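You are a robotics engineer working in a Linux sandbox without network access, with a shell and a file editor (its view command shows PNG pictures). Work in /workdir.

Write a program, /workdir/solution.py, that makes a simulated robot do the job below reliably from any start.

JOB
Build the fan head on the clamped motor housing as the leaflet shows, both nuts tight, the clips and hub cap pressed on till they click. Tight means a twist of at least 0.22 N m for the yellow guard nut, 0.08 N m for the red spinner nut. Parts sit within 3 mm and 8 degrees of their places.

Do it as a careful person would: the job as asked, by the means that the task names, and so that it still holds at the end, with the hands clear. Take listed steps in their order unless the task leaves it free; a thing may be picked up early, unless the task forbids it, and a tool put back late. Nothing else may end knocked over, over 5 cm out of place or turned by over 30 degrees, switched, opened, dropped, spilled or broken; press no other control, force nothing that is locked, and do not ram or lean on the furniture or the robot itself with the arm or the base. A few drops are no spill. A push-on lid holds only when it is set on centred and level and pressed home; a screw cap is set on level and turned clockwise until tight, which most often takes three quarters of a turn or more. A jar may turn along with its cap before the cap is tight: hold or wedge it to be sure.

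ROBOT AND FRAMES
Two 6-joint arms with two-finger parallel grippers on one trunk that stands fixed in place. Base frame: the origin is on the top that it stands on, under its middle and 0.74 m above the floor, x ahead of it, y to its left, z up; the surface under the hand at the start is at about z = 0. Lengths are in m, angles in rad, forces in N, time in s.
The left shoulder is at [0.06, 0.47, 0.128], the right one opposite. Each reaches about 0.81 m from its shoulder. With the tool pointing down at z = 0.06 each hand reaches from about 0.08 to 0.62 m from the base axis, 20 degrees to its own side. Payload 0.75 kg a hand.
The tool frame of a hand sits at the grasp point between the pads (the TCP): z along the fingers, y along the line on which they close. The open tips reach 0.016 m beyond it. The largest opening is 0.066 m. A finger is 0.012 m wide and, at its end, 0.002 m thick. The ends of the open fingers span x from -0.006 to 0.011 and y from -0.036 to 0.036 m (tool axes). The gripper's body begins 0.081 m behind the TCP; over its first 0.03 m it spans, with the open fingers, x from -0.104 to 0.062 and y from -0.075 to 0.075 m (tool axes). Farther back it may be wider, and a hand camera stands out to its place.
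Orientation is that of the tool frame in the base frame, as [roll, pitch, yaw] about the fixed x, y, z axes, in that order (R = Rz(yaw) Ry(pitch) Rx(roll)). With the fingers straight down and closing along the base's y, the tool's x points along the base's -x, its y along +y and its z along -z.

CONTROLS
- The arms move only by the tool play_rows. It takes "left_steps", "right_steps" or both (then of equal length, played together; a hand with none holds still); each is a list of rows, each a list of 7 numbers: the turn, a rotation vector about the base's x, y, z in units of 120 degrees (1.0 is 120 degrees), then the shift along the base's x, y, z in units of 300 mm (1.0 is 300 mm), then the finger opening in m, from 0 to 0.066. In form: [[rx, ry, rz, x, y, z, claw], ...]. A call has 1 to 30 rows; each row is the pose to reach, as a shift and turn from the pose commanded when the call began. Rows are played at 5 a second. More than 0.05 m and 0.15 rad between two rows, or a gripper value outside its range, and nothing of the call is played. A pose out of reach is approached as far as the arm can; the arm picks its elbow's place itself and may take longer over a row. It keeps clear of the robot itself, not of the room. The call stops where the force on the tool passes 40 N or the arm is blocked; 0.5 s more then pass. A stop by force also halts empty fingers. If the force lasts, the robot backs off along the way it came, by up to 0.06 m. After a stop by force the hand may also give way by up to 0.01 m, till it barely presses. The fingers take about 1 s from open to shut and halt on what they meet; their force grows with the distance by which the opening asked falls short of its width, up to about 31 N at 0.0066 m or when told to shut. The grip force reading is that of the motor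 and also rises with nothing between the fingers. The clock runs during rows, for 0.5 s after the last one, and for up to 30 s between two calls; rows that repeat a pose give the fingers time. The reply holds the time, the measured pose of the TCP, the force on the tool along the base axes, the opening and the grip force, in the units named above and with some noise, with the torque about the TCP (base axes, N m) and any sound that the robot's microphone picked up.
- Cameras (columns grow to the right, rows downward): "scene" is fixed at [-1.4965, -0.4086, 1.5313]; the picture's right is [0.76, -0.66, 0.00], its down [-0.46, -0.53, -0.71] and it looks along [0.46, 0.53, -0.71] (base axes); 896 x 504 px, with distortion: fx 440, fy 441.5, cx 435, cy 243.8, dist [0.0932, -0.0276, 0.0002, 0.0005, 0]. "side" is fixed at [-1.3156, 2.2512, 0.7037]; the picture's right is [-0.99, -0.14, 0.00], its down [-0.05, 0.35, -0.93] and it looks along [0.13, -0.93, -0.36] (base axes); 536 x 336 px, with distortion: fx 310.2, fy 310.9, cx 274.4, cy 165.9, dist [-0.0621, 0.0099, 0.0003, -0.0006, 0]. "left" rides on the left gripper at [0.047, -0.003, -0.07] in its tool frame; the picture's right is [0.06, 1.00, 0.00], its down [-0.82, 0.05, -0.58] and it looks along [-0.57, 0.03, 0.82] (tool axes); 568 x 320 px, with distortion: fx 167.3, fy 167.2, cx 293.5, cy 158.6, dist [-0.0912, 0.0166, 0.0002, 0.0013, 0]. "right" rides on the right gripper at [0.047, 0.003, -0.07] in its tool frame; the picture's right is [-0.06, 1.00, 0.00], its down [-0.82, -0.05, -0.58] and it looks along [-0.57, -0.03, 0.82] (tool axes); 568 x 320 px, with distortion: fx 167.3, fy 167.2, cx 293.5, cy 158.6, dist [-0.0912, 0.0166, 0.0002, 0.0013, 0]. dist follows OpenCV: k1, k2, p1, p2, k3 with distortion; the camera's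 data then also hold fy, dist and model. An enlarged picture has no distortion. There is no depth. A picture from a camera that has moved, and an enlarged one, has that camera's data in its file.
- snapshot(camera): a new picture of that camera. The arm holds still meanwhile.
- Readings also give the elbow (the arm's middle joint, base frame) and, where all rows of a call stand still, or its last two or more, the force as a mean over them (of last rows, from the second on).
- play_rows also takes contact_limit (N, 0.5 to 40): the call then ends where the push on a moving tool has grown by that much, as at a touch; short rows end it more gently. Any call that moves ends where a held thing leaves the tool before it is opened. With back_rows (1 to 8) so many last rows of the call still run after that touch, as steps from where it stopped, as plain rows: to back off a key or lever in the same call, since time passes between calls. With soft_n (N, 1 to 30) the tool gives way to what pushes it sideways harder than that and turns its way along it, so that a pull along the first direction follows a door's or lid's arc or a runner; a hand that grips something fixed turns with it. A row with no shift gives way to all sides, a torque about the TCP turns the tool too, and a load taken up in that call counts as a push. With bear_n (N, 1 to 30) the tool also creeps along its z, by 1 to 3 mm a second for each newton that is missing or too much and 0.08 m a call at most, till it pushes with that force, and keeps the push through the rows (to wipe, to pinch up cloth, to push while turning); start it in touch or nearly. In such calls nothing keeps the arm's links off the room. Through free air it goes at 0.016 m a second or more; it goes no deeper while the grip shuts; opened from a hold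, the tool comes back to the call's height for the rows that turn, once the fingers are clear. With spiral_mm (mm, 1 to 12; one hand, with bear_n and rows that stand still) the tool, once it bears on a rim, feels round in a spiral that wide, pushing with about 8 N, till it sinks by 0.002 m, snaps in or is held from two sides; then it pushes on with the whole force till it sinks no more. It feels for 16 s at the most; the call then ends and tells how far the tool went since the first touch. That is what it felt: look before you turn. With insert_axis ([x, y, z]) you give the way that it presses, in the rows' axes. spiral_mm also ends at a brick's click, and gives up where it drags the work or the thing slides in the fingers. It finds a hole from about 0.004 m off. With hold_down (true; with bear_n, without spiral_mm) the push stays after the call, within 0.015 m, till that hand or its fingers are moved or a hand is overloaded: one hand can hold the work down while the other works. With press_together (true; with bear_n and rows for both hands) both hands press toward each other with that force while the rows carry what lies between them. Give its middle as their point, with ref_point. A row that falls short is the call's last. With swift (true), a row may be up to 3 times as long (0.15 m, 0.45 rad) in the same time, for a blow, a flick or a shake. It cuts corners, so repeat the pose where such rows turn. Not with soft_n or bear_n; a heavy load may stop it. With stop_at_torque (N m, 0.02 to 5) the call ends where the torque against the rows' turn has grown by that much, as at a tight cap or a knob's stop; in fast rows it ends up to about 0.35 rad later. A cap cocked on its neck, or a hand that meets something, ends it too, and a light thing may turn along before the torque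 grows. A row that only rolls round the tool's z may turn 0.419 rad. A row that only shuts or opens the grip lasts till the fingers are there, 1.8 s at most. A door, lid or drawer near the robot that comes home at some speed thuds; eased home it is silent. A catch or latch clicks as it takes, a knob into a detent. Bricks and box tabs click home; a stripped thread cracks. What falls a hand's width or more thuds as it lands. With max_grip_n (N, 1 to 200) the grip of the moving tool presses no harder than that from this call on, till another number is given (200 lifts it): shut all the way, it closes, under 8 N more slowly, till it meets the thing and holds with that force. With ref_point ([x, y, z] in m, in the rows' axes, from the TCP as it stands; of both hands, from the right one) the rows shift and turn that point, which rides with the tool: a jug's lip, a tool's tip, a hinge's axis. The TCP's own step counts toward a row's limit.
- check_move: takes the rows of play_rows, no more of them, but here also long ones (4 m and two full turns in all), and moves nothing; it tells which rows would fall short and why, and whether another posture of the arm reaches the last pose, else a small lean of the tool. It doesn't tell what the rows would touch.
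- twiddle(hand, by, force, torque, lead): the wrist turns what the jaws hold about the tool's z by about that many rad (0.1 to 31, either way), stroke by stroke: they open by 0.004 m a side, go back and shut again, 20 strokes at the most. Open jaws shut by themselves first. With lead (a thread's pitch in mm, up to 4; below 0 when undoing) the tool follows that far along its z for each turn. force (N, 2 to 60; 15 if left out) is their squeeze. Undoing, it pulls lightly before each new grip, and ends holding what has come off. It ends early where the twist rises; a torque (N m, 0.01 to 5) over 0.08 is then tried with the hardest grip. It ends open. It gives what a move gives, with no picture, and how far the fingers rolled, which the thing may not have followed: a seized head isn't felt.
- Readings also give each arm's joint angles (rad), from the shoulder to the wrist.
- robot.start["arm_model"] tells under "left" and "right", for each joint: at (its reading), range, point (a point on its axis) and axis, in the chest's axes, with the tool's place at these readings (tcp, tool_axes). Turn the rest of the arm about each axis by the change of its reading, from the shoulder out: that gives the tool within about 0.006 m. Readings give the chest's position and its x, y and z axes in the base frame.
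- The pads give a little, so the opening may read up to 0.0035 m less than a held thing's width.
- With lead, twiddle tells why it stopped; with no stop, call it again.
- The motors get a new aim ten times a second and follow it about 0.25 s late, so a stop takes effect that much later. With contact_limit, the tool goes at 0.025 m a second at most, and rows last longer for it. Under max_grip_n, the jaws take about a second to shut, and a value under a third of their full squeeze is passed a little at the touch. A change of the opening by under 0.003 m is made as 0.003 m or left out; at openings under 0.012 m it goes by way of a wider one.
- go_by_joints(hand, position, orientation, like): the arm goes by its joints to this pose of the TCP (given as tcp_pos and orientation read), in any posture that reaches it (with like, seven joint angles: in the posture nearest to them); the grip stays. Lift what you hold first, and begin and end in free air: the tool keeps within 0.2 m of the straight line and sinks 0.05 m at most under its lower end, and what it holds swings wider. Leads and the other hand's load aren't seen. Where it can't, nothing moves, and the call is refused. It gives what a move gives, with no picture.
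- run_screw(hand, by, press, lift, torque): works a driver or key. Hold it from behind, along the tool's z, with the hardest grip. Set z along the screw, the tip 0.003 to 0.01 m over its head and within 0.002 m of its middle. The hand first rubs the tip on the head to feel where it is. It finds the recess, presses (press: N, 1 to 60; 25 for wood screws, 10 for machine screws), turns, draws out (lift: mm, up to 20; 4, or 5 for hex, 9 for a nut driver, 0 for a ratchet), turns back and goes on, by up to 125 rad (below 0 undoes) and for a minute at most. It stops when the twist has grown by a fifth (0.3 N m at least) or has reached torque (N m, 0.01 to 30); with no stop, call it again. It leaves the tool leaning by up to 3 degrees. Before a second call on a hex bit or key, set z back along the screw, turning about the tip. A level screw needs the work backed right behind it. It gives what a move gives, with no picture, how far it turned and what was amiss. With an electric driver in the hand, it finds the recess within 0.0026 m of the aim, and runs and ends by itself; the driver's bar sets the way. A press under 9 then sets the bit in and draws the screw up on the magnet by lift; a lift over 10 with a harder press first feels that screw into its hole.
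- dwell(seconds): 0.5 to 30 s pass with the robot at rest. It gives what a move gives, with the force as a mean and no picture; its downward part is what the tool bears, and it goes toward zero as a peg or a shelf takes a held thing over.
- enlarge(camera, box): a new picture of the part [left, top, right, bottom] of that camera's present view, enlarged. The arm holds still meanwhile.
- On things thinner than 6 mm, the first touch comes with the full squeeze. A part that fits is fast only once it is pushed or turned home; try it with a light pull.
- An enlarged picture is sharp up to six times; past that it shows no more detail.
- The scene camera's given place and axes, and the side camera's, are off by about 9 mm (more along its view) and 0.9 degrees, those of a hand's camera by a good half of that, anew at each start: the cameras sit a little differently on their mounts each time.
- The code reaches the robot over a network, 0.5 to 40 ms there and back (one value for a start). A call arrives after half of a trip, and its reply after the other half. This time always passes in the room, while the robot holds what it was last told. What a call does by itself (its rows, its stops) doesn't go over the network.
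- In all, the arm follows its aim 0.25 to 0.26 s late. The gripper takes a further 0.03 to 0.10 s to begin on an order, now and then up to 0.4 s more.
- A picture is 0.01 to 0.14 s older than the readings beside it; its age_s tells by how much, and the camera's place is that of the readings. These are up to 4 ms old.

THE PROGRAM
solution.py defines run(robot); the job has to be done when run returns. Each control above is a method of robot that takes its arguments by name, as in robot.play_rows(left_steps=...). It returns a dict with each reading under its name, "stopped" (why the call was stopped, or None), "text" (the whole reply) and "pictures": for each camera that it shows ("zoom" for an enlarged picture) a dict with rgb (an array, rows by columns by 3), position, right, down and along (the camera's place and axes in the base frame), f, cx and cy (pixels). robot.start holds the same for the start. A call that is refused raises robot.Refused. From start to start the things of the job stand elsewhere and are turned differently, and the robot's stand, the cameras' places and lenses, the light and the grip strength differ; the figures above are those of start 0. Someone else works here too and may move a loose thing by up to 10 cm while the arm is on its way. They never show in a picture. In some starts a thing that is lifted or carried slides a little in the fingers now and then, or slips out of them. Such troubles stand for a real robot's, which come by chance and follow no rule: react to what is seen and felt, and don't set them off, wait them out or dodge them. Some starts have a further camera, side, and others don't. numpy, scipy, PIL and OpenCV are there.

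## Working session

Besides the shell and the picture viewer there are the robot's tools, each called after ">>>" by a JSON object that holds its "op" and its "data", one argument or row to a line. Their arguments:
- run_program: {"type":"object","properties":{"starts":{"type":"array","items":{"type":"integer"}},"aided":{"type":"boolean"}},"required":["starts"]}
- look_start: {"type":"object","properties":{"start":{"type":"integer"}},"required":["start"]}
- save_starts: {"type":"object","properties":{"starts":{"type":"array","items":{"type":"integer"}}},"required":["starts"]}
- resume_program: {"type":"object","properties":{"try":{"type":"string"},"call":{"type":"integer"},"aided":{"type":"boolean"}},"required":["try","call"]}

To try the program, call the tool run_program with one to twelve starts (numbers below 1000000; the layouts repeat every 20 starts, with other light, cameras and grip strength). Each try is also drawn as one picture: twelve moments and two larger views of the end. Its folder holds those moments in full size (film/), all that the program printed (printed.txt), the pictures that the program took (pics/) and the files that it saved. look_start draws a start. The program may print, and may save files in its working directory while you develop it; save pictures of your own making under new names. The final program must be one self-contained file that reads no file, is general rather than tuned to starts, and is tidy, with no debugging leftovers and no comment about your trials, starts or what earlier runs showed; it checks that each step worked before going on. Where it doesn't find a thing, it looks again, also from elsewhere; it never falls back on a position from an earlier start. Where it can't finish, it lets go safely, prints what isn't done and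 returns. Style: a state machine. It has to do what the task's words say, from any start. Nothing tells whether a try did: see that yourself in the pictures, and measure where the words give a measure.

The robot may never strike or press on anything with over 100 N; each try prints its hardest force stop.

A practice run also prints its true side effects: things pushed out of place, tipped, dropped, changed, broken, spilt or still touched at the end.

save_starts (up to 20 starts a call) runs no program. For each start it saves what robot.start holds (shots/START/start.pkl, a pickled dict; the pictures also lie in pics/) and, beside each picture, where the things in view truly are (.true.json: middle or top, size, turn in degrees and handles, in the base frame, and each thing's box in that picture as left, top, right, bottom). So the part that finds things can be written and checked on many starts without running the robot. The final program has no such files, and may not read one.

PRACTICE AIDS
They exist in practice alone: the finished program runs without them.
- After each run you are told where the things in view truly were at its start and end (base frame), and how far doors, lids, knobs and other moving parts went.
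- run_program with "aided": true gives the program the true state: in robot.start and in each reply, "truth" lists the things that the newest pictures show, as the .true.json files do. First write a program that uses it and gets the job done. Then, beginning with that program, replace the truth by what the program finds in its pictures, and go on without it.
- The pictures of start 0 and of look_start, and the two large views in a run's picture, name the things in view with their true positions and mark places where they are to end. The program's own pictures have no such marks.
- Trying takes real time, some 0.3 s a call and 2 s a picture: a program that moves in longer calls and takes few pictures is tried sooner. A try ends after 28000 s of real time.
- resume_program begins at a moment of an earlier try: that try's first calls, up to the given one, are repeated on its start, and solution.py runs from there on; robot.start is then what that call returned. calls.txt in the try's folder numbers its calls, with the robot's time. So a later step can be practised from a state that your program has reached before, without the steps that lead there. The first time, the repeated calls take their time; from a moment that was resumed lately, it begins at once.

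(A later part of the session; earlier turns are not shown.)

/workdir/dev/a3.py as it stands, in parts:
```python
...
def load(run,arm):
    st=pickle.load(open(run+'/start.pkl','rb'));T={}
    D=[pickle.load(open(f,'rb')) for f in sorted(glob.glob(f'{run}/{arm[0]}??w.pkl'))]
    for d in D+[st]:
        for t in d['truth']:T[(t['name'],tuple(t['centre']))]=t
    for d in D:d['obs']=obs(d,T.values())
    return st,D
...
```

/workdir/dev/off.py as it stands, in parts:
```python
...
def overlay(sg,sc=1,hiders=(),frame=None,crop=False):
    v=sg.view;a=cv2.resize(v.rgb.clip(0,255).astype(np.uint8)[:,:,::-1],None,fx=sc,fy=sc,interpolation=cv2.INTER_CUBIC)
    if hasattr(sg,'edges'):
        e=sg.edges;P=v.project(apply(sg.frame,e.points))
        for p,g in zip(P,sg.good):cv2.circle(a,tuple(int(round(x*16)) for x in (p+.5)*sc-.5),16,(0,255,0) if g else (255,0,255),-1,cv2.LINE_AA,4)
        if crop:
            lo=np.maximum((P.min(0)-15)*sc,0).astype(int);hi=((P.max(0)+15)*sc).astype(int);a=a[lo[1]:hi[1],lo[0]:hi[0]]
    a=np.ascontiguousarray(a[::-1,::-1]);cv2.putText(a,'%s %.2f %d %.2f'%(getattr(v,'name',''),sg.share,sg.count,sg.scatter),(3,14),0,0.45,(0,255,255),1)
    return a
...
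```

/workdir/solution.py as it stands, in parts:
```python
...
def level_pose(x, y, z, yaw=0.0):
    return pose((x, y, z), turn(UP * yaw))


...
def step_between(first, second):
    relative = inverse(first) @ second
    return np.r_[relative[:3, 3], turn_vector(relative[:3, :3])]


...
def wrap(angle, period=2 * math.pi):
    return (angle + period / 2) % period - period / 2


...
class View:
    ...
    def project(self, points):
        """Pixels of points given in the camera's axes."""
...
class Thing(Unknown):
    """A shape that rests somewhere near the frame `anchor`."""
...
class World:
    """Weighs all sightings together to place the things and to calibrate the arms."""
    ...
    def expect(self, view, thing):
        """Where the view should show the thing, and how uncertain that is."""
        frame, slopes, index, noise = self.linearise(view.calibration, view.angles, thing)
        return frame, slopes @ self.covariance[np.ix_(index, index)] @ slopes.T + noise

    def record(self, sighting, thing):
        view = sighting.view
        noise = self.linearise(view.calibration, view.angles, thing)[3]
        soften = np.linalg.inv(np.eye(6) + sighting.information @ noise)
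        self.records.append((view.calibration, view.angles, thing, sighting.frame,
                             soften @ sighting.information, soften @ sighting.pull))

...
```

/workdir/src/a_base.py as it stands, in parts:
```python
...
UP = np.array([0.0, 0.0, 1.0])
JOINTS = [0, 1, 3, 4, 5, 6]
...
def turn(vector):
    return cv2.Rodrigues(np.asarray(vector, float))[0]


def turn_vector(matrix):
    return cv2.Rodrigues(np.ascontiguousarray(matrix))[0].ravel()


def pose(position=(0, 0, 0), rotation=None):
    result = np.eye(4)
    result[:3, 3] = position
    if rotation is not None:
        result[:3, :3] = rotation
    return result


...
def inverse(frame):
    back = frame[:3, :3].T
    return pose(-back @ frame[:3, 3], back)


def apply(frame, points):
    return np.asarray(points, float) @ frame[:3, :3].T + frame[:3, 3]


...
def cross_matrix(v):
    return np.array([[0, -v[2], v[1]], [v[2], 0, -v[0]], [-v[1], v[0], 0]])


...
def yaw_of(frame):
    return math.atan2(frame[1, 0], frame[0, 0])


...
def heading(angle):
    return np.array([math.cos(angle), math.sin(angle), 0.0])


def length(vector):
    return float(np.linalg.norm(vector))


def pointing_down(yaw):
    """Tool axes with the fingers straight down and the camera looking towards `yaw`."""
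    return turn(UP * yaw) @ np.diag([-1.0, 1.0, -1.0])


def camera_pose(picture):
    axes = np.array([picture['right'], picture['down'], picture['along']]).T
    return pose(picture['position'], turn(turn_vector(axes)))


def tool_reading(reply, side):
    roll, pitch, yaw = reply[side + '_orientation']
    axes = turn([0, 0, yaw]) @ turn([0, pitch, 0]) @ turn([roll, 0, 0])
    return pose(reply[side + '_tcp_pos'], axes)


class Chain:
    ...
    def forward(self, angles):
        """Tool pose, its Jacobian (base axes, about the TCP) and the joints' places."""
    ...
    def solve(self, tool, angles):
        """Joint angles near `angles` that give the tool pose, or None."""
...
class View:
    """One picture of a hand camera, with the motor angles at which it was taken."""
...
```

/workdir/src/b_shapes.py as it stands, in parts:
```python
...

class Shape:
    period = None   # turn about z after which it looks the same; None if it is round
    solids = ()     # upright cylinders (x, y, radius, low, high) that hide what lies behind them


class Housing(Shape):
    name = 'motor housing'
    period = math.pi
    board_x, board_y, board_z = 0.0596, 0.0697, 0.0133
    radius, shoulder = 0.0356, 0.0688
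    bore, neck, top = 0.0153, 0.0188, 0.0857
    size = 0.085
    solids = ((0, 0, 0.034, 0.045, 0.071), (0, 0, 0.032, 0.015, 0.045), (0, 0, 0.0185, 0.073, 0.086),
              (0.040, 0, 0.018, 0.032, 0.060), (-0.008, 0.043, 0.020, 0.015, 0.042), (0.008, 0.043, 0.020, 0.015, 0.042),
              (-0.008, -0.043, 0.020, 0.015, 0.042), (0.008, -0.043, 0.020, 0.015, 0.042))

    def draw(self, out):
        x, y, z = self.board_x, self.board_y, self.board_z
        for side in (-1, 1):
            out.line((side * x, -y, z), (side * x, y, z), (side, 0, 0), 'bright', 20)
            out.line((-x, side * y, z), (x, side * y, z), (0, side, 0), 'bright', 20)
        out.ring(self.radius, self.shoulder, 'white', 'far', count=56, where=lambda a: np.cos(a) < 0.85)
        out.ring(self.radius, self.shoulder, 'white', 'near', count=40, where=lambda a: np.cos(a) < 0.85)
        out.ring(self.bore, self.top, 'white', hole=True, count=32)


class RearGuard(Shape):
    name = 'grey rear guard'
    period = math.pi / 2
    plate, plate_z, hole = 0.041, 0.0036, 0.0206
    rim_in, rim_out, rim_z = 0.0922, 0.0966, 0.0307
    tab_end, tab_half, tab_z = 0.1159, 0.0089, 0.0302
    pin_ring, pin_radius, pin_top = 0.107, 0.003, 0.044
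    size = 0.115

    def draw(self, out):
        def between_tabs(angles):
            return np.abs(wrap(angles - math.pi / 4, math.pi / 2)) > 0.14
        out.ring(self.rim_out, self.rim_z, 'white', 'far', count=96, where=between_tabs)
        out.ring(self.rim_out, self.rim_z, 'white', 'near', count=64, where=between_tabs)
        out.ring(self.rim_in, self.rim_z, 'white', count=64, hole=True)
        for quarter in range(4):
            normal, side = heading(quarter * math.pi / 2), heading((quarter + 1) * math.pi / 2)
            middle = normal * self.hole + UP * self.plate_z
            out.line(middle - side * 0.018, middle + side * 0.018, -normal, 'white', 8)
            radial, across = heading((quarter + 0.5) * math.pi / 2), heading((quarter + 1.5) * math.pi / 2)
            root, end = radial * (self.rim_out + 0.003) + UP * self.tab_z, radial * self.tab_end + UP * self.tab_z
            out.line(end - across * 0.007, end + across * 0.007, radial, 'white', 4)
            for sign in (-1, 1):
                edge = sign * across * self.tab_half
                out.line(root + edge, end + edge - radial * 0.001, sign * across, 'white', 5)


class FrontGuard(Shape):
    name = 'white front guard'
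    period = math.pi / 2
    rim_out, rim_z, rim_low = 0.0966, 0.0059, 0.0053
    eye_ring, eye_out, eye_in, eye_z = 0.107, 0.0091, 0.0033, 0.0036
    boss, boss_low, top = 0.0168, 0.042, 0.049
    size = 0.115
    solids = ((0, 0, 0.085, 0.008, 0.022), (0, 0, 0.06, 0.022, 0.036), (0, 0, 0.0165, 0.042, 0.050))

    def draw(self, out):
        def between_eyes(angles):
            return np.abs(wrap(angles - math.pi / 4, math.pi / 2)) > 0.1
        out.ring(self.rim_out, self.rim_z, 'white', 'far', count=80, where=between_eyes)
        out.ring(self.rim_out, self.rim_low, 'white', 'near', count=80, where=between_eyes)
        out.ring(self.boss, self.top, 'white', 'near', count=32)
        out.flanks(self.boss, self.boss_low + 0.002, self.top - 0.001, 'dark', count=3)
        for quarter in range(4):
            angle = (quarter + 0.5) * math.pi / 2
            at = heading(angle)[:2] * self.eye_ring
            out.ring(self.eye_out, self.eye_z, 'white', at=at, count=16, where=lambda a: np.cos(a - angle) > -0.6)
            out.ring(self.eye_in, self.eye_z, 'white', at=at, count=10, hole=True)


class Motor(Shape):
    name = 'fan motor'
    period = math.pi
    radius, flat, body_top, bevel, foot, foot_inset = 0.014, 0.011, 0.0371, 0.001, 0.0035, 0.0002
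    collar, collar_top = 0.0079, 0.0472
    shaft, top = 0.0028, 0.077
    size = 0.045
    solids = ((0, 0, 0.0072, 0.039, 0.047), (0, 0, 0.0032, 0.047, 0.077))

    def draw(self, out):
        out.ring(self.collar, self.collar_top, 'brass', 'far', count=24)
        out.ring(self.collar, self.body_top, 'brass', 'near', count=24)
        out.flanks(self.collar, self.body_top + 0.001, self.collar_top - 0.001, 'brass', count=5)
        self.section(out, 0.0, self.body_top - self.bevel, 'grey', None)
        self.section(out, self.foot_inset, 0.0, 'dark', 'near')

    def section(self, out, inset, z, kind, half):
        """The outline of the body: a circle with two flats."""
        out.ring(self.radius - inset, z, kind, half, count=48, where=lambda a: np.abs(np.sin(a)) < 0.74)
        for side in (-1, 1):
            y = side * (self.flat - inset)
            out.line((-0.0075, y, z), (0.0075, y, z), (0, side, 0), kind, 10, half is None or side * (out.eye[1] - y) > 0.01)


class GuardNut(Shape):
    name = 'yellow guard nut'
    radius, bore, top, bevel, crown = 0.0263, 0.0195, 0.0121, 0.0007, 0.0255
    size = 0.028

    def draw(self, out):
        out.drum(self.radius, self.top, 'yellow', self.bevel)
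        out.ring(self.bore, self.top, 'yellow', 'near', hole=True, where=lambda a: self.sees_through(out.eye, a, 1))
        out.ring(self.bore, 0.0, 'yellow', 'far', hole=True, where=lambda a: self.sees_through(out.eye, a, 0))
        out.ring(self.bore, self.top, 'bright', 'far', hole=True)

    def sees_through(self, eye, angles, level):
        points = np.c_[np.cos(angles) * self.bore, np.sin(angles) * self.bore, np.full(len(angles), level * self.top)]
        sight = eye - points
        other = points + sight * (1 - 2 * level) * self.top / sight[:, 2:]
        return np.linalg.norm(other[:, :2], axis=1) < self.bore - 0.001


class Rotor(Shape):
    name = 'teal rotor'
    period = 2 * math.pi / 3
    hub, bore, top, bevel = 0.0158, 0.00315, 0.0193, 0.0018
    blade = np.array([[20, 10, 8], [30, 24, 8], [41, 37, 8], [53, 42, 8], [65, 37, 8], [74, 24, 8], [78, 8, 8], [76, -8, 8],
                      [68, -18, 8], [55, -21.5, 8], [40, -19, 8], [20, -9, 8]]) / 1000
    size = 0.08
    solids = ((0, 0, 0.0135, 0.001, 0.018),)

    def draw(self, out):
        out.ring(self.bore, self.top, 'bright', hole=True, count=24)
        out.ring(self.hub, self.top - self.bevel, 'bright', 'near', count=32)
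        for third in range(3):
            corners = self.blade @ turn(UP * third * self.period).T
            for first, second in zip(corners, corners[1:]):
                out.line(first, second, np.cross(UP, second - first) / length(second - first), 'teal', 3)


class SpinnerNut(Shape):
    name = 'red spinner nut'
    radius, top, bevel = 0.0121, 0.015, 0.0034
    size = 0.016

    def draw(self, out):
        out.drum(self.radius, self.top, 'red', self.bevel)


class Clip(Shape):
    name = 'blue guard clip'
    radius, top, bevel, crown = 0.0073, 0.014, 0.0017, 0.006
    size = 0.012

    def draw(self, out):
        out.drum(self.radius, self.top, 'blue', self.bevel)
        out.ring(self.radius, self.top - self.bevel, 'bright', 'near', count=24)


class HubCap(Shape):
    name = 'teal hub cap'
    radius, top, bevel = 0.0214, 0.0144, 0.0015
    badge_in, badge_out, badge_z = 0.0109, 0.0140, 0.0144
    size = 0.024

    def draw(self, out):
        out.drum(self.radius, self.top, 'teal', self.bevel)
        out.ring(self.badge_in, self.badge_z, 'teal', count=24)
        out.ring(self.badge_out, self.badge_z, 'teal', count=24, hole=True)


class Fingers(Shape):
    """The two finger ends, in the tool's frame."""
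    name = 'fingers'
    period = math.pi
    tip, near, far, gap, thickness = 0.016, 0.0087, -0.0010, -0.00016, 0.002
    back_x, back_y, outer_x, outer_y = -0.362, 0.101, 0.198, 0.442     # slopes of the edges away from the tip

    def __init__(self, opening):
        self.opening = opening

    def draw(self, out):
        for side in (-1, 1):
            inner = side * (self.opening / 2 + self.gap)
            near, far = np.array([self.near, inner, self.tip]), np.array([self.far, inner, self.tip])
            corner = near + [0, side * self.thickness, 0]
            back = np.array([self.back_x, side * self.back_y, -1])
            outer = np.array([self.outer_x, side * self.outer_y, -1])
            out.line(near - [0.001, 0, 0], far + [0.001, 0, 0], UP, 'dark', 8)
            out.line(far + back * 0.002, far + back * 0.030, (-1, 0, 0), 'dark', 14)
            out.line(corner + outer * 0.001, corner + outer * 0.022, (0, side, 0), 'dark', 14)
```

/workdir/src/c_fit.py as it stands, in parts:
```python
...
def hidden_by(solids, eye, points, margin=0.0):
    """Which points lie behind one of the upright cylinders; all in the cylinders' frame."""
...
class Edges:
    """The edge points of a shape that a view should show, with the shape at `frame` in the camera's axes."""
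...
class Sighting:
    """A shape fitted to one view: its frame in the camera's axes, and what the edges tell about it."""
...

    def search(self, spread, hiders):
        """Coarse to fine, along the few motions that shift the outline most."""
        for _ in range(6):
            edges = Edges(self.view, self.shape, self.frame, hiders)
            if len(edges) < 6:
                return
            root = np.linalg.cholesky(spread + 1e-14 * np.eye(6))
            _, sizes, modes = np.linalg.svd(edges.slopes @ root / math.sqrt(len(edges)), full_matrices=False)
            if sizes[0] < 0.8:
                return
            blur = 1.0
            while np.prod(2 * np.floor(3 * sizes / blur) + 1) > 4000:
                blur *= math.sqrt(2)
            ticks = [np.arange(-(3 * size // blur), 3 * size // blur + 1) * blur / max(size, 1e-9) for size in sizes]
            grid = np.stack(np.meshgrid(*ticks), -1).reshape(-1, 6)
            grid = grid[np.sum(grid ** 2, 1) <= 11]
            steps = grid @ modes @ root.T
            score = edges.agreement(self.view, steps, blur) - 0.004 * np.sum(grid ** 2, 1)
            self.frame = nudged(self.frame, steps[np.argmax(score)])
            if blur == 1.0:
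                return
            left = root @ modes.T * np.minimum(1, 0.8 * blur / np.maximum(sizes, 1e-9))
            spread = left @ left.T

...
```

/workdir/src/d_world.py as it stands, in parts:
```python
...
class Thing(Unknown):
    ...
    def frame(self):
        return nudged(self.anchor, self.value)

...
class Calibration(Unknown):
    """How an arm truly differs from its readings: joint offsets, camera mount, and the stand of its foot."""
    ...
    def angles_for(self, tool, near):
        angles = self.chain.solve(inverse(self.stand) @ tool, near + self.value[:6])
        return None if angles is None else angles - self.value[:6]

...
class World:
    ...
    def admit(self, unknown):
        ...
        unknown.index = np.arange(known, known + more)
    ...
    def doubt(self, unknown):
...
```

View /workdir/dev/a.png

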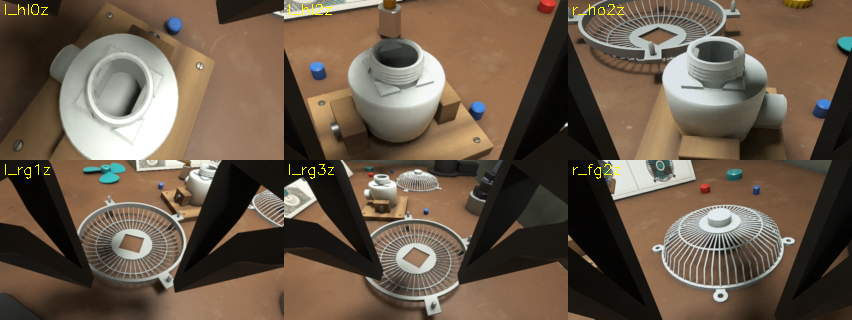

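```bash
cd /workdir; python3 - <<'E'
import re
s=open('src/b_shapes.py').read()
s=s.replace('''    hub, bore, top, bevel = 0.0158, 0.00315, 0.0193, 0.0018
    blade = np.array([[20, 10, 8], [30, 24, 8], [41, 37, 8], [53, 42, 8], [65, 37, 8], [74, 24, 8], [78, 8, 8], [76, -8, 8],
                      [68, -18, 8], [55, -21.5, 8], [40, -19, 8], [20, -9, 8]]) / 1000
    size = 0.08
    solids = ((0, 0, 0.0135, 0.001, 0.018),)
''','''    hub, bore, top, bevel = 0.0159, 0.00315, 0.01936, 0.00165
    blade = np.array([[17.5, 12.6, 10.1], [29.4, 24.0, 10.5], [42.8, 38.2, 10.0], [52.9, 42.1, 9.4], [64.1, 38.3, 8.1],
                      [73.6, 26.1, 6.7], [77.3, 8.7, 5.2], [73.3, -7.5, 3.6], [65.2, -17.0, 2.7], [54.6, -21.6, 2.3],
                      [39.5, -20.6, 1.9], [18.7, -12.4, 1.8]]) / 1000
    size = 0.079
    solids = ((0, 0, 0.0135, 0.001, 0.018),)
    bulk = [(0, 0, hub, 0, top)] + around(3, 0.05, 0.2, 0.032, 0, 0.0105)
    hold = Hold(2 * hub, 0.0120, 0.0065)
''')
s=s.replace('''class Shape:
    period = None   # turn about z after which it looks the same; None if it is round
    solids = ()     # upright cylinders (x, y, radius, low, high) that hide what lies behind them
''','''def around(count, distance, angle, radius, low, high):
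    """Upright cylinders, evenly spaced on a circle."""
    return [(*heading(angle + 2 * math.pi * i / count)[:2] * distance, radius, low, high) for i in range(count)]


class Hold:
    """How a part is gripped: its width there, how low the finger tips may go, and how high they touch it."""

    def __init__(self, width, floor, depth, spare=0.012, out=0.0):
        self.width, self.floor, self.depth, self.out = width, floor, depth, out
        self.opening = min(width + spare, 0.066)


class Shape:
    period = None   # turn about z after which it looks the same; None if it is round
    solids = ()     # upright cylinders (x, y, radius, low, high) that hide its own edges
    bulk = ()       # upright cylinders that enclose it

    def distance(self, points):
        """How far each of the points, given in its frame, is from it."""
        x, y, radius, low, high = np.array(self.bulk).T[:, :, None]
        aside = np.hypot(points[:, 0] - x, points[:, 1] - y) - radius
        above = np.maximum(points[:, 2] - high, low - points[:, 2])
        return box_distance(np.stack([aside, above], -1)).min(0)
''')
s=s.replace('''              (-0.008, -0.043, 0.020, 0.015, 0.042), (0.008, -0.043, 0.020, 0.015, 0.042))

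    def draw''','''              (-0.008, -0.043, 0.020, 0.015, 0.042), (0.008, -0.043, 0.020, 0.015, 0.042))
    bulk = [(0, 0, radius, 0, 0.072), (0, 0, neck, 0, top), (0.036, 0, 0.02, 0.03, 0.062)] + around(2, 0.044, math.pi / 2, 0.03, 0, 0.043)

    def distance(self, points):
        board = box_distance(np.abs(points) - [self.board_x, self.board_y, self.board_z])
        return np.minimum(board, super().distance(points))

    def draw''')
s=s.replace('''    pin_ring, pin_radius, pin_top = 0.107, 0.003, 0.044
    size = 0.115
''','''    pin_ring, pin_radius, pin_top = 0.107, 0.003, 0.044
    size = 0.118
    bulk = ([(0, 0, rim_out, 0, rim_z)] + around(4, pin_ring, math.pi / 4, 0.011, 0.026, tab_z)
            + around(4, pin_ring, math.pi / 4, pin_radius, tab_z, pin_top))
    hold = Hold(rim_out - rim_in, 0.0205, 0.009, out=(rim_in + rim_out) / 2)
''')
s=s.replace('''    size = 0.115
    solids = ((0, 0, 0.085, 0.008, 0.022), (0, 0, 0.06, 0.022, 0.036), (0, 0, 0.0165, 0.042, 0.050))
''','''    size = 0.117
    solids = ((0, 0, 0.085, 0.008, 0.022), (0, 0, 0.06, 0.022, 0.036), (0, 0, 0.0165, 0.042, 0.050))
    bulk = ([(0, 0, rim_out, 0, 0.012), (0, 0, 0.093, 0, 0.022), (0, 0, 0.084, 0, 0.030), (0, 0, 0.068, 0, 0.037),
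             (0, 0, 0.045, 0, boss_low), (0, 0, boss, 0, top)] + around(4, eye_ring, math.pi / 4, eye_out, 0, eye_z))
    hold = Hold(2 * boss, 0.0425, 0.006)
''')
s=s.replace('''    size = 0.045
    solids = ((0, 0, 0.0072, 0.039, 0.047), (0, 0, 0.0032, 0.047, 0.077))
''','''    size = 0.014
    solids = ((0, 0, 0.0072, 0.039, 0.047), (0, 0, 0.0032, 0.047, 0.077))
    bulk = [(0, 0, radius, 0, body_top), (0, 0, collar, 0, collar_top), (0, 0, shaft, 0, top)]
    hold = Hold(2 * collar, 0.0395, 0.007)
''')
s=s.replace('''    size = 0.028
''','''    size = radius
    bulk = [(0, 0, radius, 0, top)]
    hold = Hold(2 * radius, 0.003, 0.008, spare=0.014)
''')
s=s.replace('''    size = 0.016
''','''    size = radius
    bulk = [(0, 0, radius, 0, top)]
    hold = Hold(2 * radius, 0.003, 0.008)
''')
s=s.replace('''    size = 0.012
''','''    size = radius
    bulk = [(0, 0, radius, 0, top)]
    hold = Hold(2 * radius, 0.003, 0.008)
''')
s=s.replace('''    size = 0.024
''','''    size = radius
    bulk = [(0, 0, radius, 0, top)]
    hold = Hold(2 * radius, 0.003, 0.008)
''')
s=s.replace('''class Fingers(Shape):''','''class Leaflet(Shape):
    """The card leans back along its x; its origin is the middle of its foot."""
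    name = 'leaflet'
    period = 2 * math.pi
    half, top, slant, prop = 0.21, 0.265, 0.45, 0.193
    size = 0.25

    def distance(self, points):
        x, y, z = points.T
        before = z * math.sin(self.slant) - x * math.cos(self.slant)
        return box_distance(np.c_[np.maximum(before, x - self.prop), np.abs(y) - self.half, z - self.top])


class Fingers(Shape):''')
s+='''
    def hide(self, eye, points, margin=0.0006):
        """Which points lie behind a finger; all in the tool's frame."""
        hidden = np.zeros(len(points), bool)
        for side in (-1, 1):
            normals = np.array([[0, 0, 1], [-1, 0, -self.back_x], [1, 0, self.outer_x],
                                [0, -side, -self.back_y], [0, side, self.outer_y]])
            limits = (np.array([0, -self.far, self.near, -self.opening / 2, self.opening / 2 + self.thickness])
                      + normals[:, 2] * self.tip + margin)
            pace = (points - eye) @ normals.T + 1e-12
            meets = (limits - normals @ eye) / pace
            hidden |= np.where(pace < 0, meets, 0).max(1) < np.where(pace > 0, meets, 1).min(1)
        return hidden

    def hull(self):
        """Points all over the fingers, the gripper's body and the wrist."""
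        points = []
        for rise in (0, 0.004, 0.008, 0.013, 0.019, 0.026, 0.034, 0.044, 0.056, 0.07, 0.085):
            for x in np.linspace(self.far + self.back_x * rise, self.near + self.outer_x * rise, 3):
                for y in (0, min(self.thickness + self.outer_y * rise, 0.075 - self.opening / 2)):
                    points += [(x, side * (self.opening / 2 + y), self.tip - rise) for side in (-1, 1)]
        points += [(x, y, z) for x in np.linspace(-0.104, 0.062, 8) for y in np.linspace(-0.075, 0.075, 7)
                   for z in (-0.081, -0.125) if z > -0.1 or x in (-0.104, 0.062) or abs(y) == 0.075]
        points += [(x, y, -0.062) for x in (0.035, 0.066) for y in (-0.022, 0.022)]
        points += [(x, y, -0.21) for x in (-0.045, 0.045) for y in (-0.045, 0.045)]
        return np.array(points)
'''
open('src/b_shapes.py','w').write(s)
s=open('src/a_base.py').read()
s=s.replace('''def pointing_down(yaw):''','''def box_distance(beyond):
    """Distance from a box, given by how far a point lies beyond its faces along each axis."""
    return np.linalg.norm(np.maximum(beyond, 0), axis=-1) + np.minimum(beyond.max(-1), 0)


def pointing_down(yaw):''')
open('src/a_base.py','w').write(s)
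E
cat > src/e_arm.py <<'E'

# ---------------------------------------------------------------- moving an arm

class Trouble(Exception):
    """A step did not go as it should."""


def tool_pose(position, facing, lean=0.0):
    """The fingers point down, or lean out by `lean` the way that the camera is facing."""
    return pose(position, pointing_down(facing) @ turn([0, -lean, 0]))


def raised(frame, height):
    return pose(UP * height) @ frame


class Arm:
    """One arm: moves the true tool to true poses in spite of soft, sticking joints."""
    OPEN = 0.066
    UPPER, FORE, HAND, CROOK = 0.306, 0.300, 0.200, 0.197     # links, and the upper arm's bend (rad)
    REACH = 0.596           # shoulder to wrist
    BEHIND = 0.025          # how far the upper arm may swing out beyond its foot
    STIFFNESS = np.array([43.0, 265.0, 227.0, 10.0, 37.0, 10.0]) * 0.8      # N m per rad
    AIM_NOISE = np.diag([0.0007] * 3 + [0.002] * 3) ** 2

    def __init__(self, robot, side, world):
        self.robot, self.side = robot, side
        self.calibration = world.admit(Calibration(robot.start, side))
        self.chain = self.calibration.chain
        self.lens = View(robot.start['pictures'][side], self.calibration)
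        self.lens.rgb = None
        self.note(robot.start)
        self.opening, self.held = self.OPEN, None
        # Two sags and six frictions, learnt on the way together with the error of the commanded pose.
        self.give = np.array([0.052, 0.017, 0.0018, 0.032, 0.009, 0.003, 0.0038, 0.0022])
        self.doubt = np.diag(np.r_[[0.003] * 3, [0.006] * 3, 0.12 * self.give[:2], 0.25 * self.give[2:]]) ** 2
        self.commanded = self.chain.forward(self.command(self.angles))[0]

    def note(self, reply):
        rough = np.array(reply[self.side + '_joint angles'])[JOINTS]
        exact = self.chain.solve(tool_reading(reply, self.side), rough)
        self.angles = rough if exact is None or np.abs(exact - rough).max() > 0.01 else exact
        self.width = reply[self.side + '_grip_width']
        self.force = np.array(reply[self.side + '_contact_force'])
        self.reply = reply

    @property
    def tool(self):
        return self.calibration.tool(self.angles)

    # ------------------------------------------------------------ postures

    def polar(self, tool):
        """A tool pose as distance, bearing and height from the shoulder, roll and tilt."""
        x, y = tool[:2, 3] - self.chain.shoulder[:2]
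        bearing = math.atan2(y, x)
        axes = turn(-UP * bearing) @ tool[:3, :3]
        tilt = np.cross(-UP, axes[:, 2])
        tilt *= math.asin(min(1.0, length(tilt))) / max(length(tilt), 1e-9)
        roll = yaw_of(turn(-tilt) @ axes @ pointing_down(0).T)
        return np.array([math.hypot(x, y), bearing, tool[2, 3], roll, tilt[0], tilt[1]])

    def from_polar(self, values):
        distance, bearing, height, roll = values[:4]
        position = self.chain.shoulder * [1, 1, 0] + heading(bearing) * distance + UP * height
        return pose(position, turn(UP * bearing) @ turn([values[4], values[5], 0]) @ pointing_down(roll))

    def stretch(self, tool):
        """How far the wrist is from the shoulder, and how far the upper arm swings out sideways behind it."""
        wrist = tool[:3, 3] - self.HAND * tool[:3, 2] - self.chain.shoulder
        reach = length(wrist)
        cosine = (self.UPPER ** 2 + reach ** 2 - self.FORE ** 2) / (2 * self.UPPER * reach)
        rise = math.asin(wrist[2] / reach) + math.acos(min(1.0, cosine)) + self.CROOK
        return reach, self.UPPER * math.cos(rise) * wrist[1] / length(wrist[:2]) * np.sign(self.chain.shoulder[1])

    def strain(self, tool):
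        """How awkward a pose is; infinite if the arm cannot take it."""
        reach, behind = self.stretch(tool)
        if not 0.19 < reach < self.REACH or behind > self.BEHIND + 0.02:
            return math.inf
        roll = abs(self.polar(tool)[3])
        if roll > 2.75:
            return math.inf
        return (max(0, reach - 0.56) / 0.03) ** 2 + (max(0, 0.3 - reach) / 0.1) ** 2 + (max(0, behind) / 0.03) ** 2 + 0.08 * roll ** 2

    def eased(self, tool):
        """The pose, leant as little as brings it within reach and keeps the upper arm in."""
        values = self.polar(tool)
        for _ in range(70):
            reach, behind = self.stretch(tool)
            if reach < self.REACH and behind < self.BEHIND:
                break
            values[5] += -0.01 if reach > 0.5 else 0.01
            tool = self.from_polar(values)
        return tool

    def sweep(self, first, second, stride=0.035):
        """Poses from `first` (left out) to `second`, swept round the shoulder."""
        start, change = self.polar(first), self.polar(second) - self.polar(first)
        way = max(length(change[:3] * [1, start[0], 1]), 0.25 * (abs(change[1] + change[3]) + length(change[4:])))
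        count = max(1, math.ceil(way / stride))
        return [self.from_polar(start + change * i / count) for i in range(1, count + 1)]

    # ------------------------------------------------------------ commands

    def slack(self, angles):
        """What `give` is multiplied by to tell each joint's sag and friction in this posture."""
        points = self.chain.forward(angles)[2][:, :2]
        lever = length(points[4] - points[1])
        sag, friction = np.zeros((2, 6, 8))
        sag[1, 0], sag[2, 1] = lever, length(points[4] - points[2])
        friction[:, 2:] = np.diag([1, lever + 0.156, 1, 1, 1, 1])
        return sag, friction

    def command(self, angles, ways=np.zeros(6)):
        """The command that leaves the joints at `angles` when they come there in the given directions."""
        sag, friction = self.slack(angles)
        return angles - sag @ self.give + ways * (friction @ self.give)

    def play(self, commands, opening, **options):
        """Plays commanded joint angles as rows; tells whether the robot played them to the end."""
        poses, last = [], self.commanded
        for command in commands:
            tool = self.chain.forward(command)[0]
            shift, spin = tool[:3, 3] - last[:3, 3], turn_vector(tool[:3, :3] @ last[:3, :3].T)
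            parts = max(1, math.ceil(max(length(shift) / 0.048, length(spin) / 0.145)))
            poses += [pose(last[:3, 3] + shift * i / parts, turn(spin * i / parts) @ last[:3, :3]) for i in range(1, parts + 1)]
            last = tool
        while poses:
            count = min(len(poses), 20 if 30 < len(poses) < 40 else 30)
            batch, poses, origin = poses[:count], poses[count:], self.commanded
            rows = [[*(turn_vector(tool[:3, :3] @ origin[:3, :3].T) / (2 * math.pi / 3)),
                     *((tool[:3, 3] - origin[:3, 3]) / 0.3), opening] for tool in batch]
            reply = self.robot.play_rows(**{self.side + '_steps': np.array(rows).tolist()}, **options)
            self.note(reply)
            self.commanded, self.opening = batch[-1], opening
            if reply['stopped'] or any('out of reach' in key for key in reply):
                self.lose_command()
                return False
        return True

    def lose_command(self):
        """The robot has changed its aim by itself."""
        self.commanded = self.chain.forward(self.angles)[0]
        self.doubt[:6, :6] += np.diag([0.004] * 3 + [0.01] * 3) ** 2

    def track(self, path, opening=None, free=True):
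        """Takes the joints through `path`, each led by its friction, and leaves them at ease."""
        path = np.array([self.angles, *path])
        ways = np.clip(np.diff(path, axis=0) * (len(path) - 1) / 0.0008, -1, 1)
        commands = [self.command(angles, way) for angles, way in zip(path, [ways[0], *ways])]
        done = self.play(commands + commands[-1:] * 2 + [self.command(path[-1])], self.opening if opening is None else opening)
        if done and free:
            self.learn(path, ways[-1])
        return done

    def learn(self, path, ways):
        """Refines sag, friction and the commanded pose from how far the joints ended off their aim."""
        tool, jacobian, _ = self.chain.forward(path[-1])
        sag, friction = self.slack(path[-1])
        back = np.linalg.inv(jacobian)
        slopes = np.hstack([back[:, :3], back[:, 3:] @ tool[:3, :3], sag - ways[:, None] * friction])
        stuck = (np.abs(ways) < 1) | (np.abs(path[-1] - path[max(0, len(path) - 4)]) < 0.003)
        noise = back @ self.AIM_NOISE @ back.T + np.diag(0.0004 + stuck * 2 * (friction @ self.give)) ** 2
        travel = min(np.abs(path[-1] - path[0]).max(), 1.0)
        self.doubt[:6, :6] += np.diag([0.0001 + 0.0005 * travel] * 3 + [0.0002 + 0.0015 * travel] * 3) ** 2
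        misses = self.angles - path[-1]
        weights = np.linalg.inv(slopes @ self.doubt @ slopes.T + noise)
        gain = self.doubt @ slopes.T @ weights / max(1.0, misses @ weights @ misses / 40)
        step = gain @ misses
        self.doubt -= gain @ slopes @ self.doubt
        self.commanded = pose(self.commanded[:3, 3] + step[:3], self.commanded[:3, :3] @ turn(step[3:6]))
        self.give = np.maximum(self.give + step[6:], 0.0005)

    def follow(self, tools, **options):
        path = [self.angles]
        for tool in tools:
            path.append(self.calibration.angles_for(tool, path[-1]))
            if path[-1] is None:
                raise Trouble(f'the {self.side} arm cannot reach a place on its way')
        return self.track(path[1:], **options)

    def glide(self, tool, stride=0.01, **options):
        return self.follow(self.sweep(self.tool, tool, stride), **options)

    def trim(self, goal, point, within=0.0003):
        """With the wrist alone, brings a point that rides with the tool right above its place at `goal`."""
        for _ in range(5):
            tool = self.tool
            miss = np.r_[(apply(goal, point) - apply(tool, point))[:2], turn_vector(goal[:3, :3] @ tool[:3, :3].T)[2]]
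            if length(miss * [1, 1, 0.1]) < within:
                break
            jacobian = self.chain.forward(self.angles + self.calibration.value[:6])[1][:, 3:]
            slopes = np.vstack([(jacobian[:3] - cross_matrix(tool[:3, :3] @ point) @ jacobian[3:])[:2], jacobian[5]])
            self.track([self.angles + np.r_[0, 0, 0, np.clip(np.linalg.solve(slopes, miss), -0.03, 0.03)]])

    def sink(self, depth, **options):
        """Lowers the hand a little with the shoulder alone, which keeps it from straying sideways."""
        step = np.eye(6)[1] * -depth / self.chain.forward(self.angles)[1][2, 1]
        count = math.ceil(abs(depth) / 0.002)
        return self.track([self.angles + step * i / count for i in range(1, count + 1)], **options)

    def set_fingers(self, opening, **options):
        reply = self.robot.play_rows(**{self.side + '_steps': [[0.0] * 6 + [opening]] * 3}, **options)
        self.opening = opening
        self.note(reply)

    # ------------------------------------------------------------ pictures

    def picture(self, box=None):
        if box is None:
            picture = self.robot.snapshot(camera=self.side)['pictures'][self.side]
        else:
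            picture = self.robot.enlarge(camera=self.side, box=[float(edge) for edge in box])['pictures']['zoom']
        exact = self.chain.solve(camera_pose(picture) @ inverse(self.calibration.drawn_mount), self.angles)
        return View(picture, self.calibration, self.angles if exact is None else exact, self.width)

    def close_up(self, pixels):
        """An enlarged picture that takes in the given pixels."""
        size = np.array([self.lens.width, self.lens.height], float)
        low, high = np.clip(pixels.min(0), 0, size), np.clip(pixels.max(0), 0, size)
        span = size * np.clip((1.08 * (high - low) / size).max(), 1 / 6, 1)
        corner = np.clip((low + high - span) / 2, 0, size - span)
        return self.picture(np.r_[corner, corner + span])
E
grep -n "enlarge" dev/xlib.py dev/e4.py dev/e5.py | head; sed -n 1,12p runs/007_start4/calls.txt | cut -c1-200
```

```text
dev/xlib.py:31:        r=s.r.enlarge(camera=s.n,box=[float(b) for b in box]);return keep(tag,r,'zoom',s)
1 2.2 s play_rows
2 3.7 s play_rows
3 5.1 s play_rows
4 6.4 s play_rows
5 6.4 s snapshot
6 6.5 s enlarge
7 8.2 s play_rows
8 8.3 s snapshot
9 8.3 s enlarge
10 9.9 s play_rows
11 9.9 s snapshot
12 10.0 s enlarge
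```

```bash
cd /workdir; cat > src/f_bench.py <<'E'

# ---------------------------------------------------------------- the bench: looking, travelling, choosing grips

class Part:
    """One thing on the bench; `thing` is where it rests, and None while it is held or lost."""

    def __init__(self, shape, thing=None):
        self.shape, self.thing = shape, thing
        self.mounted = False


class Held:
    """A part in a hand, kept in the camera's axes."""

    def __init__(self, part, arm):
        self.part, self.shape, self.calibration = part, part.shape, arm.calibration
        self.in_camera = inverse(arm.tool @ arm.calibration.mount) @ part.thing.frame
        self.width = arm.width

    @property
    def in_tool(self):
        return self.calibration.mount @ self.in_camera

    def hull(self):
        return apply(self.in_tool, [(x + radius * math.cos(angle), y + radius * math.sin(angle), z)
                                    for x, y, radius, low, high in self.shape.bulk for z in (low, high)
                                    for angle in np.linspace(0, 2 * math.pi, 3 + int(radius / 0.005), endpoint=False)])


class Bench:
    ROOM = 0.02     # kept between a travelling hand and everything else
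    LEANS = (0.0, 0.15, -0.15, 0.3, -0.3, 0.45, -0.45, 0.62, -0.62)

    def __init__(self, robot):
        self.world = World()
        self.arms = [Arm(robot, side, self.world) for side in ('left', 'right')]
        self.parts = []
        self.clutter = 0.09     # height of what may stand about unseen

    def put(self, part, frame, **doubts):
        part.thing = self.world.admit(Thing(part.shape, frame, **doubts))

    def obstacles(self, *but):
        return [(part.shape, inverse(part.thing.frame)) for part in self.parts if part.thing and part not in but]

    @staticmethod
    def clearance(points, obstacles):
        gap = 0.1
        low, high = points.min(0), points.max(0)
        for shape, back in obstacles:
            middle = -back[:3, :3].T @ back[:3, 3]
            if box_distance(np.maximum(low - middle, middle - high)[:2]) < 1.3 * shape.size + 0.04 and low[2] < middle[2] + shape.top + 0.04:
                gap = min(gap, shape.distance(apply(back, points)).min())
        return gap

    # ------------------------------------------------------------ looking

    def hiders(self, arm, view, subject):
        """Tests for the points, in the camera's axes, that the fingers, a held part or other things hide."""
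        mount = arm.calibration.mount
        camera = arm.calibration.tool(view.angles) @ mount
        fingers = Fingers(view.opening)
        blocks = [(part.shape, inverse(part.thing.frame) @ camera) for part in self.parts
                  if part.thing and part is not subject and part.shape.opaque]
        if arm.held and arm.held.part is not subject:
            blocks.append((arm.held.shape, inverse(arm.held.in_camera)))
        return [lambda spots: fingers.hide(mount[:3, 3], apply(mount, spots))] + [
            lambda spots, shape=shape, back=back: hidden_by(shape.opaque, back[:3, 3], apply(back, spots))
            for shape, back in blocks]

    def sight(self, arm, part, frame, spread):
        """Fits the part, expected at `frame` in the camera's axes, to a new close-up."""
        arm.lens.angles, arm.lens.opening = arm.angles, arm.width
        edges = Edges(arm.lens, part.shape, frame, self.hiders(arm, arm.lens, part))
        if len(edges) < 10:
            return None
        play = 3 * np.sqrt(np.einsum('ijk,kl,ijl->ij', edges.motion, spread, edges.motion)) + 3
        view = arm.close_up(np.vstack([edges.pixels - play, edges.pixels + play]))
        return Sighting(view, part.shape, frame, spread, self.hiders(arm, view, part))

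    def look(self, arm, part):
        """Measures a resting part from where the hand is; tells whether it was seen where it should be."""
        arm.lens.angles = arm.angles
        sighting = self.sight(arm, part, *self.world.expect(arm.lens, part.thing))
        if sighting is None or not sighting.convincing:
            return False
        self.world.record(sighting, part.thing)
        self.world.solve()
        return True

    def look_at_fingers(self, arm):
        """Finds how the camera sits on the hand."""
        for _ in range(2):
            frame, spread = self.world.expect(arm.lens, None)
            fingers = Fingers(arm.width)
            pixels = Edges(arm.lens, fingers, frame).pixels
            sighting = Sighting(arm.close_up(np.vstack([pixels - 12, pixels + 12])), fingers, frame, spread)
            if sighting.convincing:
                self.world.record(sighting, None)
                self.world.solve()
                return True
        return False

    def viewpoint(self, arm, target, height, facing=None, slant=0.42):
        """An easy pose from which the camera sees the point `target`, the finger tips `height` above it."""
        bearing = arm.polar(pose(target))[1]
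        obstacles, hull = self.obstacles(), self.hull(arm)
        options = []
        for extra in (0, 0.03, 0.06, 0.1):
            for swing in np.arange(-2.4, 2.5, 0.4):
                back = heading(bearing + swing) * (math.tan(slant) * (0.086 + height + extra) - 0.047)
                upright = tool_pose(target - back + UP * (height + extra + Fingers.tip), bearing + swing)
                tool = arm.eased(upright)
                gap = self.clearance(apply(tool, hull), obstacles)
                wish = 0 if facing is None else 3 * wrap(bearing + swing - facing) ** 2
                lean = length(step_between(upright, tool)[3:])
                options.append((arm.strain(tool) + wish + 30 * extra + 20 * lean ** 2 + 1000 * max(0, self.ROOM - gap), tool))
        return min(options, key=lambda option: option[0])[1]

    # ------------------------------------------------------------ travelling

    @staticmethod
    def hull(arm, opening=0.0):
        points = Fingers(max(opening, arm.width)).hull()
        return points if arm.held is None else np.vstack([points, arm.held.hull()])

    def travel(self, arm, goal, opening=None):
        """Takes the hand up, across and down to `goal`, as low as leaves room."""
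        start, obstacles, hull = arm.tool, self.obstacles(), self.hull(arm, opening or 0.0)
        best = (-math.inf, None)
        for height in np.arange(min(start[2, 3], goal[2, 3]), 0.36, 0.02):
            first, last = (raised(tool, max(0, height - tool[2, 3])) for tool in (start, goal))
            for pull in (0, 0.06, 0.12):
                steps = [arm.polar(tool) for tool in [first, *arm.sweep(first, last)]]
                for i, values in enumerate(steps):
                    values[0] -= pull * math.sin(math.pi * i / (len(steps) - 1))
                across = [arm.eased(arm.from_polar(values)) for values in steps]
                gaps = [min(points[:, 2].min() - self.clutter, self.clearance(points, obstacles))
                        for points in (apply(tool, hull) for tool in across)]
                merit = min(min(gaps), self.ROOM) - 0.005 * pull
                if merit > best[0] and all(arm.stretch(tool)[0] < arm.REACH + 0.002 for tool in across):
                    best = (merit, first, across, last)
                if min(gaps) >= self.ROOM or min(gaps[0], gaps[-1]) == min(gaps):
                    break
            if best[0] > self.ROOM - 0.001:
                break
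        if best[0] < 0.004:
            raise Trouble(f'the {arm.side} arm has no free way')
        _, first, across, last = best
        up = [arm.eased(tool) for tool in arm.sweep(start, first, 0.02)[:-1]]
        down = [arm.eased(tool) for tool in arm.sweep(last, goal, 0.02)[:-1]] + [goal] if last[2, 3] > goal[2, 3] else []
        if not arm.follow(up + across[not first[2, 3] > start[2, 3]:] + down, opening=opening):
            raise Trouble(f'the {arm.side} arm was stopped on its way')

    def park(self, arm):
        place = arm.chain.shoulder * [1, 0.9, 0] + [0.26, 0, 0.21]
        if length(arm.tool[:3, 3] - place) > 0.03:
            self.travel(arm, tool_pose(place, 0.0))

    def make_way(self, arm):
        for other in self.arms:
            if other is not arm:
                self.park(other)

    # ------------------------------------------------------------ choosing grips

    def grips(self, shape, upright=False):
        """Poses of the tool, in the part's frame, that grip it. An upright grip has it on the wrist's axis."""
        hold = shape.hold
        pad = np.array([0.0 if upright else 0.0033, 0, Fingers.tip - hold.depth / 2])
        corners = [(x, 0, Fingers.tip) for x in (Fingers.far, Fingers.near)]
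        for lean in self.LEANS[:1 if upright else None]:
            for facing in np.arange(24) * math.pi / 12:
                if hold.out and abs(wrap(facing - math.pi / 4, math.pi / 2)) < 0.3:
                    continue
                tool = tool_pose((0, 0, 0), facing, lean)
                tool[:3, 3] = -apply(tool, pad) * [1, 1, 0] + UP * (hold.floor - apply(tool, corners)[:, 2].min())
                for side in (-1, 1) if hold.out else (0,):
                    yield tool @ pose((0, side * hold.out, 0))

    def effort(self, arm, tool, hull, obstacles, rise):
        """How bad a working pose is, which is come to from `rise` above."""
        strain = max(arm.strain(tool), arm.strain(raised(tool, rise)))
        if strain == math.inf:
            return strain
        points = apply(tool, hull)
        gap = min(self.clearance(points, obstacles), points[hull[:, 2] < -0.02, 2].min())
        return math.inf if gap < 0.0008 else strain + 4 * math.exp(-gap / 0.005) + 12 * (1 + tool[2, 2])

    def best_seat(self, arm, shape, grip, seat, hull, obstacles, rise):
        """The easiest of the part's turns at its seat: the effort and the part's frame."""
        period = shape.keyed or math.pi / 12
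        frames = [seat @ level_pose(0, 0, 0, period * i) for i in range(round(2 * math.pi / period))]
        frames.sort(key=lambda frame: arm.strain(frame @ grip))
        best = (math.inf, None)
        for frame in frames:
            if arm.strain(frame @ grip) < best[0]:
                best = min(best, (self.effort(arm, frame @ grip, hull, obstacles, rise), frame), key=lambda option: option[0])
        return best

    def plan(self, part, frame, seat, rise, upright=False, at_part=None, at_seat=None, arms=None):
        """The effort, arm and grip to take a part from `frame` to `seat`."""
        at_part = self.obstacles(part) if at_part is None else at_part
        at_seat = self.obstacles(part) if at_seat is None else at_seat
        hold = part.shape.hold
        wide, narrow = Fingers(hold.opening).hull(), Fingers(hold.width + 0.005).hull()
        picks = [(self.effort(arm, frame @ grip, wide, at_part, 0.02), arm, grip)
                 for arm in arms or self.arms for grip in self.grips(part.shape, upright)]
        best, known = (math.inf, None, None), {}
        for effort, arm, grip in sorted(picks, key=lambda pick: pick[0]):
            if effort >= best[0]:
                break
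            key = (arm.side, round(grip[2, 0], 2), grip.tobytes() if part.shape.keyed else None)
            if key not in known:
                known[key] = self.best_seat(arm, part.shape, grip, seat, narrow, at_seat, rise)[0]
            best = min(best, (effort + known[key], arm, grip), key=lambda option: option[0])
        return best
E
python3 - <<'E'
s=open('/workdir/src/b_shapes.py').read()
s=s.replace('''    bulk = ()       # upright cylinders that enclose it
''','''    bulk = ()       # upright cylinders that enclose it
    keyed = None    # turn about z after which it fits its seat again; None if it fits at any turn

    @property
    def opaque(self):
        """Upright cylinders that hide other things."""
        return self.solids or self.bulk
''')
s=s.replace("""    name = 'grey rear guard'
    period = math.pi / 2
""","""    name = 'grey rear guard'
    period = keyed = math.pi / 2
""").replace("""    name = 'white front guard'
    period = math.pi / 2
""","""    name = 'white front guard'
    period = keyed = math.pi / 2
""").replace("""    name = 'fan motor'
    period = math.pi
""","""    name = 'fan motor'
    period = keyed = math.pi
""").replace("pin_ring, pin_radius, pin_top = 0.107, 0.003, 0.044\n","pin_ring, pin_radius, pin_top, top = 0.107, 0.003, 0.044, 0.044\n    opaque = ()\n")
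open('/workdir/src/b_shapes.py','w').write(s)
s=open('/workdir/src/c_fit.py').read()
s=s.replace('''    def search(self, spread, hiders):''','''    @property
    def convincing(self):
        return self.share > 0.55 and self.count >= 14

    def search(self, spread, hiders):''')
open('/workdir/src/c_fit.py','w').write(s)
E
cat > dev/devlib.py <<'E'

# ================= development helpers (not in the final program)
import pickle, os, sys, time, traceback, io
np.set_printoptions(precision=2, suppress=True, linewidth=200)
_LOG = []
def log(*a):
    with open('log.txt', 'a') as f: print('[%d %.0f]' % (ROBOT.n, ROBOT.t), *a, file=f)
class Proxy:
    def __init__(s, robot): s.r = robot; s.n = 0; s.t = 0; s.start = robot.start; s.Refused = robot.Refused; s.truth = {}; s.last = None
    def __getattr__(s, name):
        f = getattr(s.r, name)
        def call(**k):
            s.n += 1; r = f(**k); s.t = r.get('time', s.t); s.last = r
            if r.get('stopped') or 'ound' in r['text']: log('REPLY', name, r.get('stopped'), {a: b for a, b in r.items() if 'ound' in a})
            return r
        return call
def overlay(sg):
    v = sg.view; a = np.ascontiguousarray(v.rgb.clip(0, 255).astype(np.uint8)[:, :, ::-1])
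    if hasattr(sg, 'edges'):
        for p, g in zip(v.project(apply(sg.frame, sg.edges.points)), sg.good):
            cv2.circle(a, tuple(int(round(x * 16)) for x in p), 16, (0, 255, 0) if g else (255, 0, 255), -1, cv2.LINE_AA, 4)
    a = np.ascontiguousarray(a[::-1, ::-1]); cv2.putText(a, '%.2f %d %.2f' % (sg.share, sg.count, sg.scatter), (3, 310), 0, 0.6, (0, 255, 255), 1)
    return a
_init = Sighting.__init__
def _logged(s, view, shape, guess, spread, hiders=()):
    _init(s, view, shape, guess, spread, hiders)
    tag = '%03d_%s' % (ROBOT.n, shape.name.split()[-1])
    cv2.imwrite('s' + tag + '.jpg', overlay(s))
    log('sight', shape.name, 'share %.2f n %d sc %.2f' % (s.share, s.count, s.scatter), 'moved', step_between(guess, s.frame) * 1e3, 'sd', np.sqrt(np.diag(spread)) * 1e3)
Sighting.__init__ = _logged
def shot(arm, tag, box=None):
    v = arm.picture(box); cv2.imwrite('p%03d_%s.jpg' % (ROBOT.n, tag), v.rgb[::-1, ::-1, ::-1].astype(np.uint8)); return v
class _P(pickle.Pickler):
    def persistent_id(s, o):
        if o is ROBOT: return 'robot'
        if isinstance(o, type) and globals().get(o.__name__) is o: return 'c' + o.__name__
class _U(pickle.Unpickler):
    def persistent_load(s, p): return ROBOT if p == 'robot' else globals()[p[1:]]
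def checkpoint(obj, tag):
    with open('ck_%s.pkl' % tag, 'wb') as f: _P(f).dump((ROBOT.n, obj))
    log('CHECKPOINT', tag, ROBOT.n)
def restore(path):
    ROBOT.n, obj = _U(open(path, 'rb')).load(); return obj
SHAPES = {c.name: c for c in (Housing, RearGuard, FrontGuard, Motor, GuardNut, Rotor, SpinnerNut, Clip, HubCap, Leaflet)}
def true_frames(truth):
    out = []
    for t in truth:
        if t['name'] not in SHAPES: continue
        x, y, _ = t['centre']; yaw = math.radians(t['yaw']); c = SHAPES[t['name']]
        if c is Leaflet:
            f = level_pose(x, y, 0, yaw + math.pi / 2)
            out += [(Leaflet, f @ pose((-0.097, 0, 0))), (Housing, f @ level_pose(-0.324, 0.12, 0))]
        elif c is Rotor: out.append((c, level_pose(x, y, 0, yaw) @ pose((-0.0085, 0.006, 0))))
        else: out.append((c, level_pose(x, y, 0, yaw)))
    return out
def run(robot):
    global ROBOT
    ROBOT = Proxy(robot); t = time.process_time()
    try: main(ROBOT)
    except Exception: log(traceback.format_exc()); print('EXC', traceback.format_exc()[-300:])
    log('cpu', time.process_time() - t)
E
cat > dev/x1.py <<'E'

def main(robot):
    B = Bench(robot); L, R = B.arms; P = {}
    for c, f in true_frames(robot.start['truth']):
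        p = Part(c()); B.parts.append(p); B.put(p, f, shift=0.01, spin=0.05); P.setdefault(c, p)
    log([p.shape.name for p in B.parts])
    for a in B.arms: B.look_at_fingers(a)
    B.park(R)
    for a, big in ((L, RearGuard), (R, FrontGuard)):
        B.make_way(a)
        for c, h, sw in ((big, .15, 0), (Housing, .12, -.9), (Housing, .08, .9), (big, .11, 1.2), (big, .11, -1.2)):
            t = P[c].thing.position + UP * P[c].shape.top / 2
            goal = B.viewpoint(a, t, h, a.polar(pose(t))[1] + sw)
            B.travel(a, goal); log('arrive', step_between(goal, a.tool) * 1e3, a.give * 1e3)
            for k in (big, Housing): B.look(a, P[k])
            log('cal', a.calibration.value * 1e3)
    for p in B.parts: log(p.shape.name, p.thing.position * 1e3, p.thing.value * 1e3, B.world.doubt(p.thing) * 1e3)
    checkpoint((B, P), 'cal')
E
cat src/*.py dev/devlib.py dev/x1.py > solution.py; python3 -c "import solution"; python3 -c "
import json;print(json.load(open('shots/4/pics/000_left.true.json')))" | cut -c1-600
```

```text
{'time_s': 0.0, 'things': [{'name': 'fan motor', 'centre': [0.462, -0.025, 0.039], 'size': [0.028, 0.022, 0.077], 'yaw': 42.0, 'tilt': 0, 'foot_top_z': [0.0, 0.077], 'box': [231, 143, 251, 168]}, {'name': 'grey rear guard', 'centre': [0.214, 0.227, 0.022], 'size': [0.194, 0.194, 0.044], 'yaw': -33.0, 'tilt': 0, 'foot_top_z': [0.0, 0.044], 'box': [307, -12, 470, 88]}, {'name': 'teal rotor', 'centre': [0.541, 0.232, 0.01], 'size': [0.142, 0.143, 0.02], 'yaw': 170.0, 'tilt': 0, 'foot_top_z': [0.0, 0.02], 'box': [323, 151, 372, 199]}, {'name': 'white front guard', 'centre': [0.218, -0.223, 0.026],
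```

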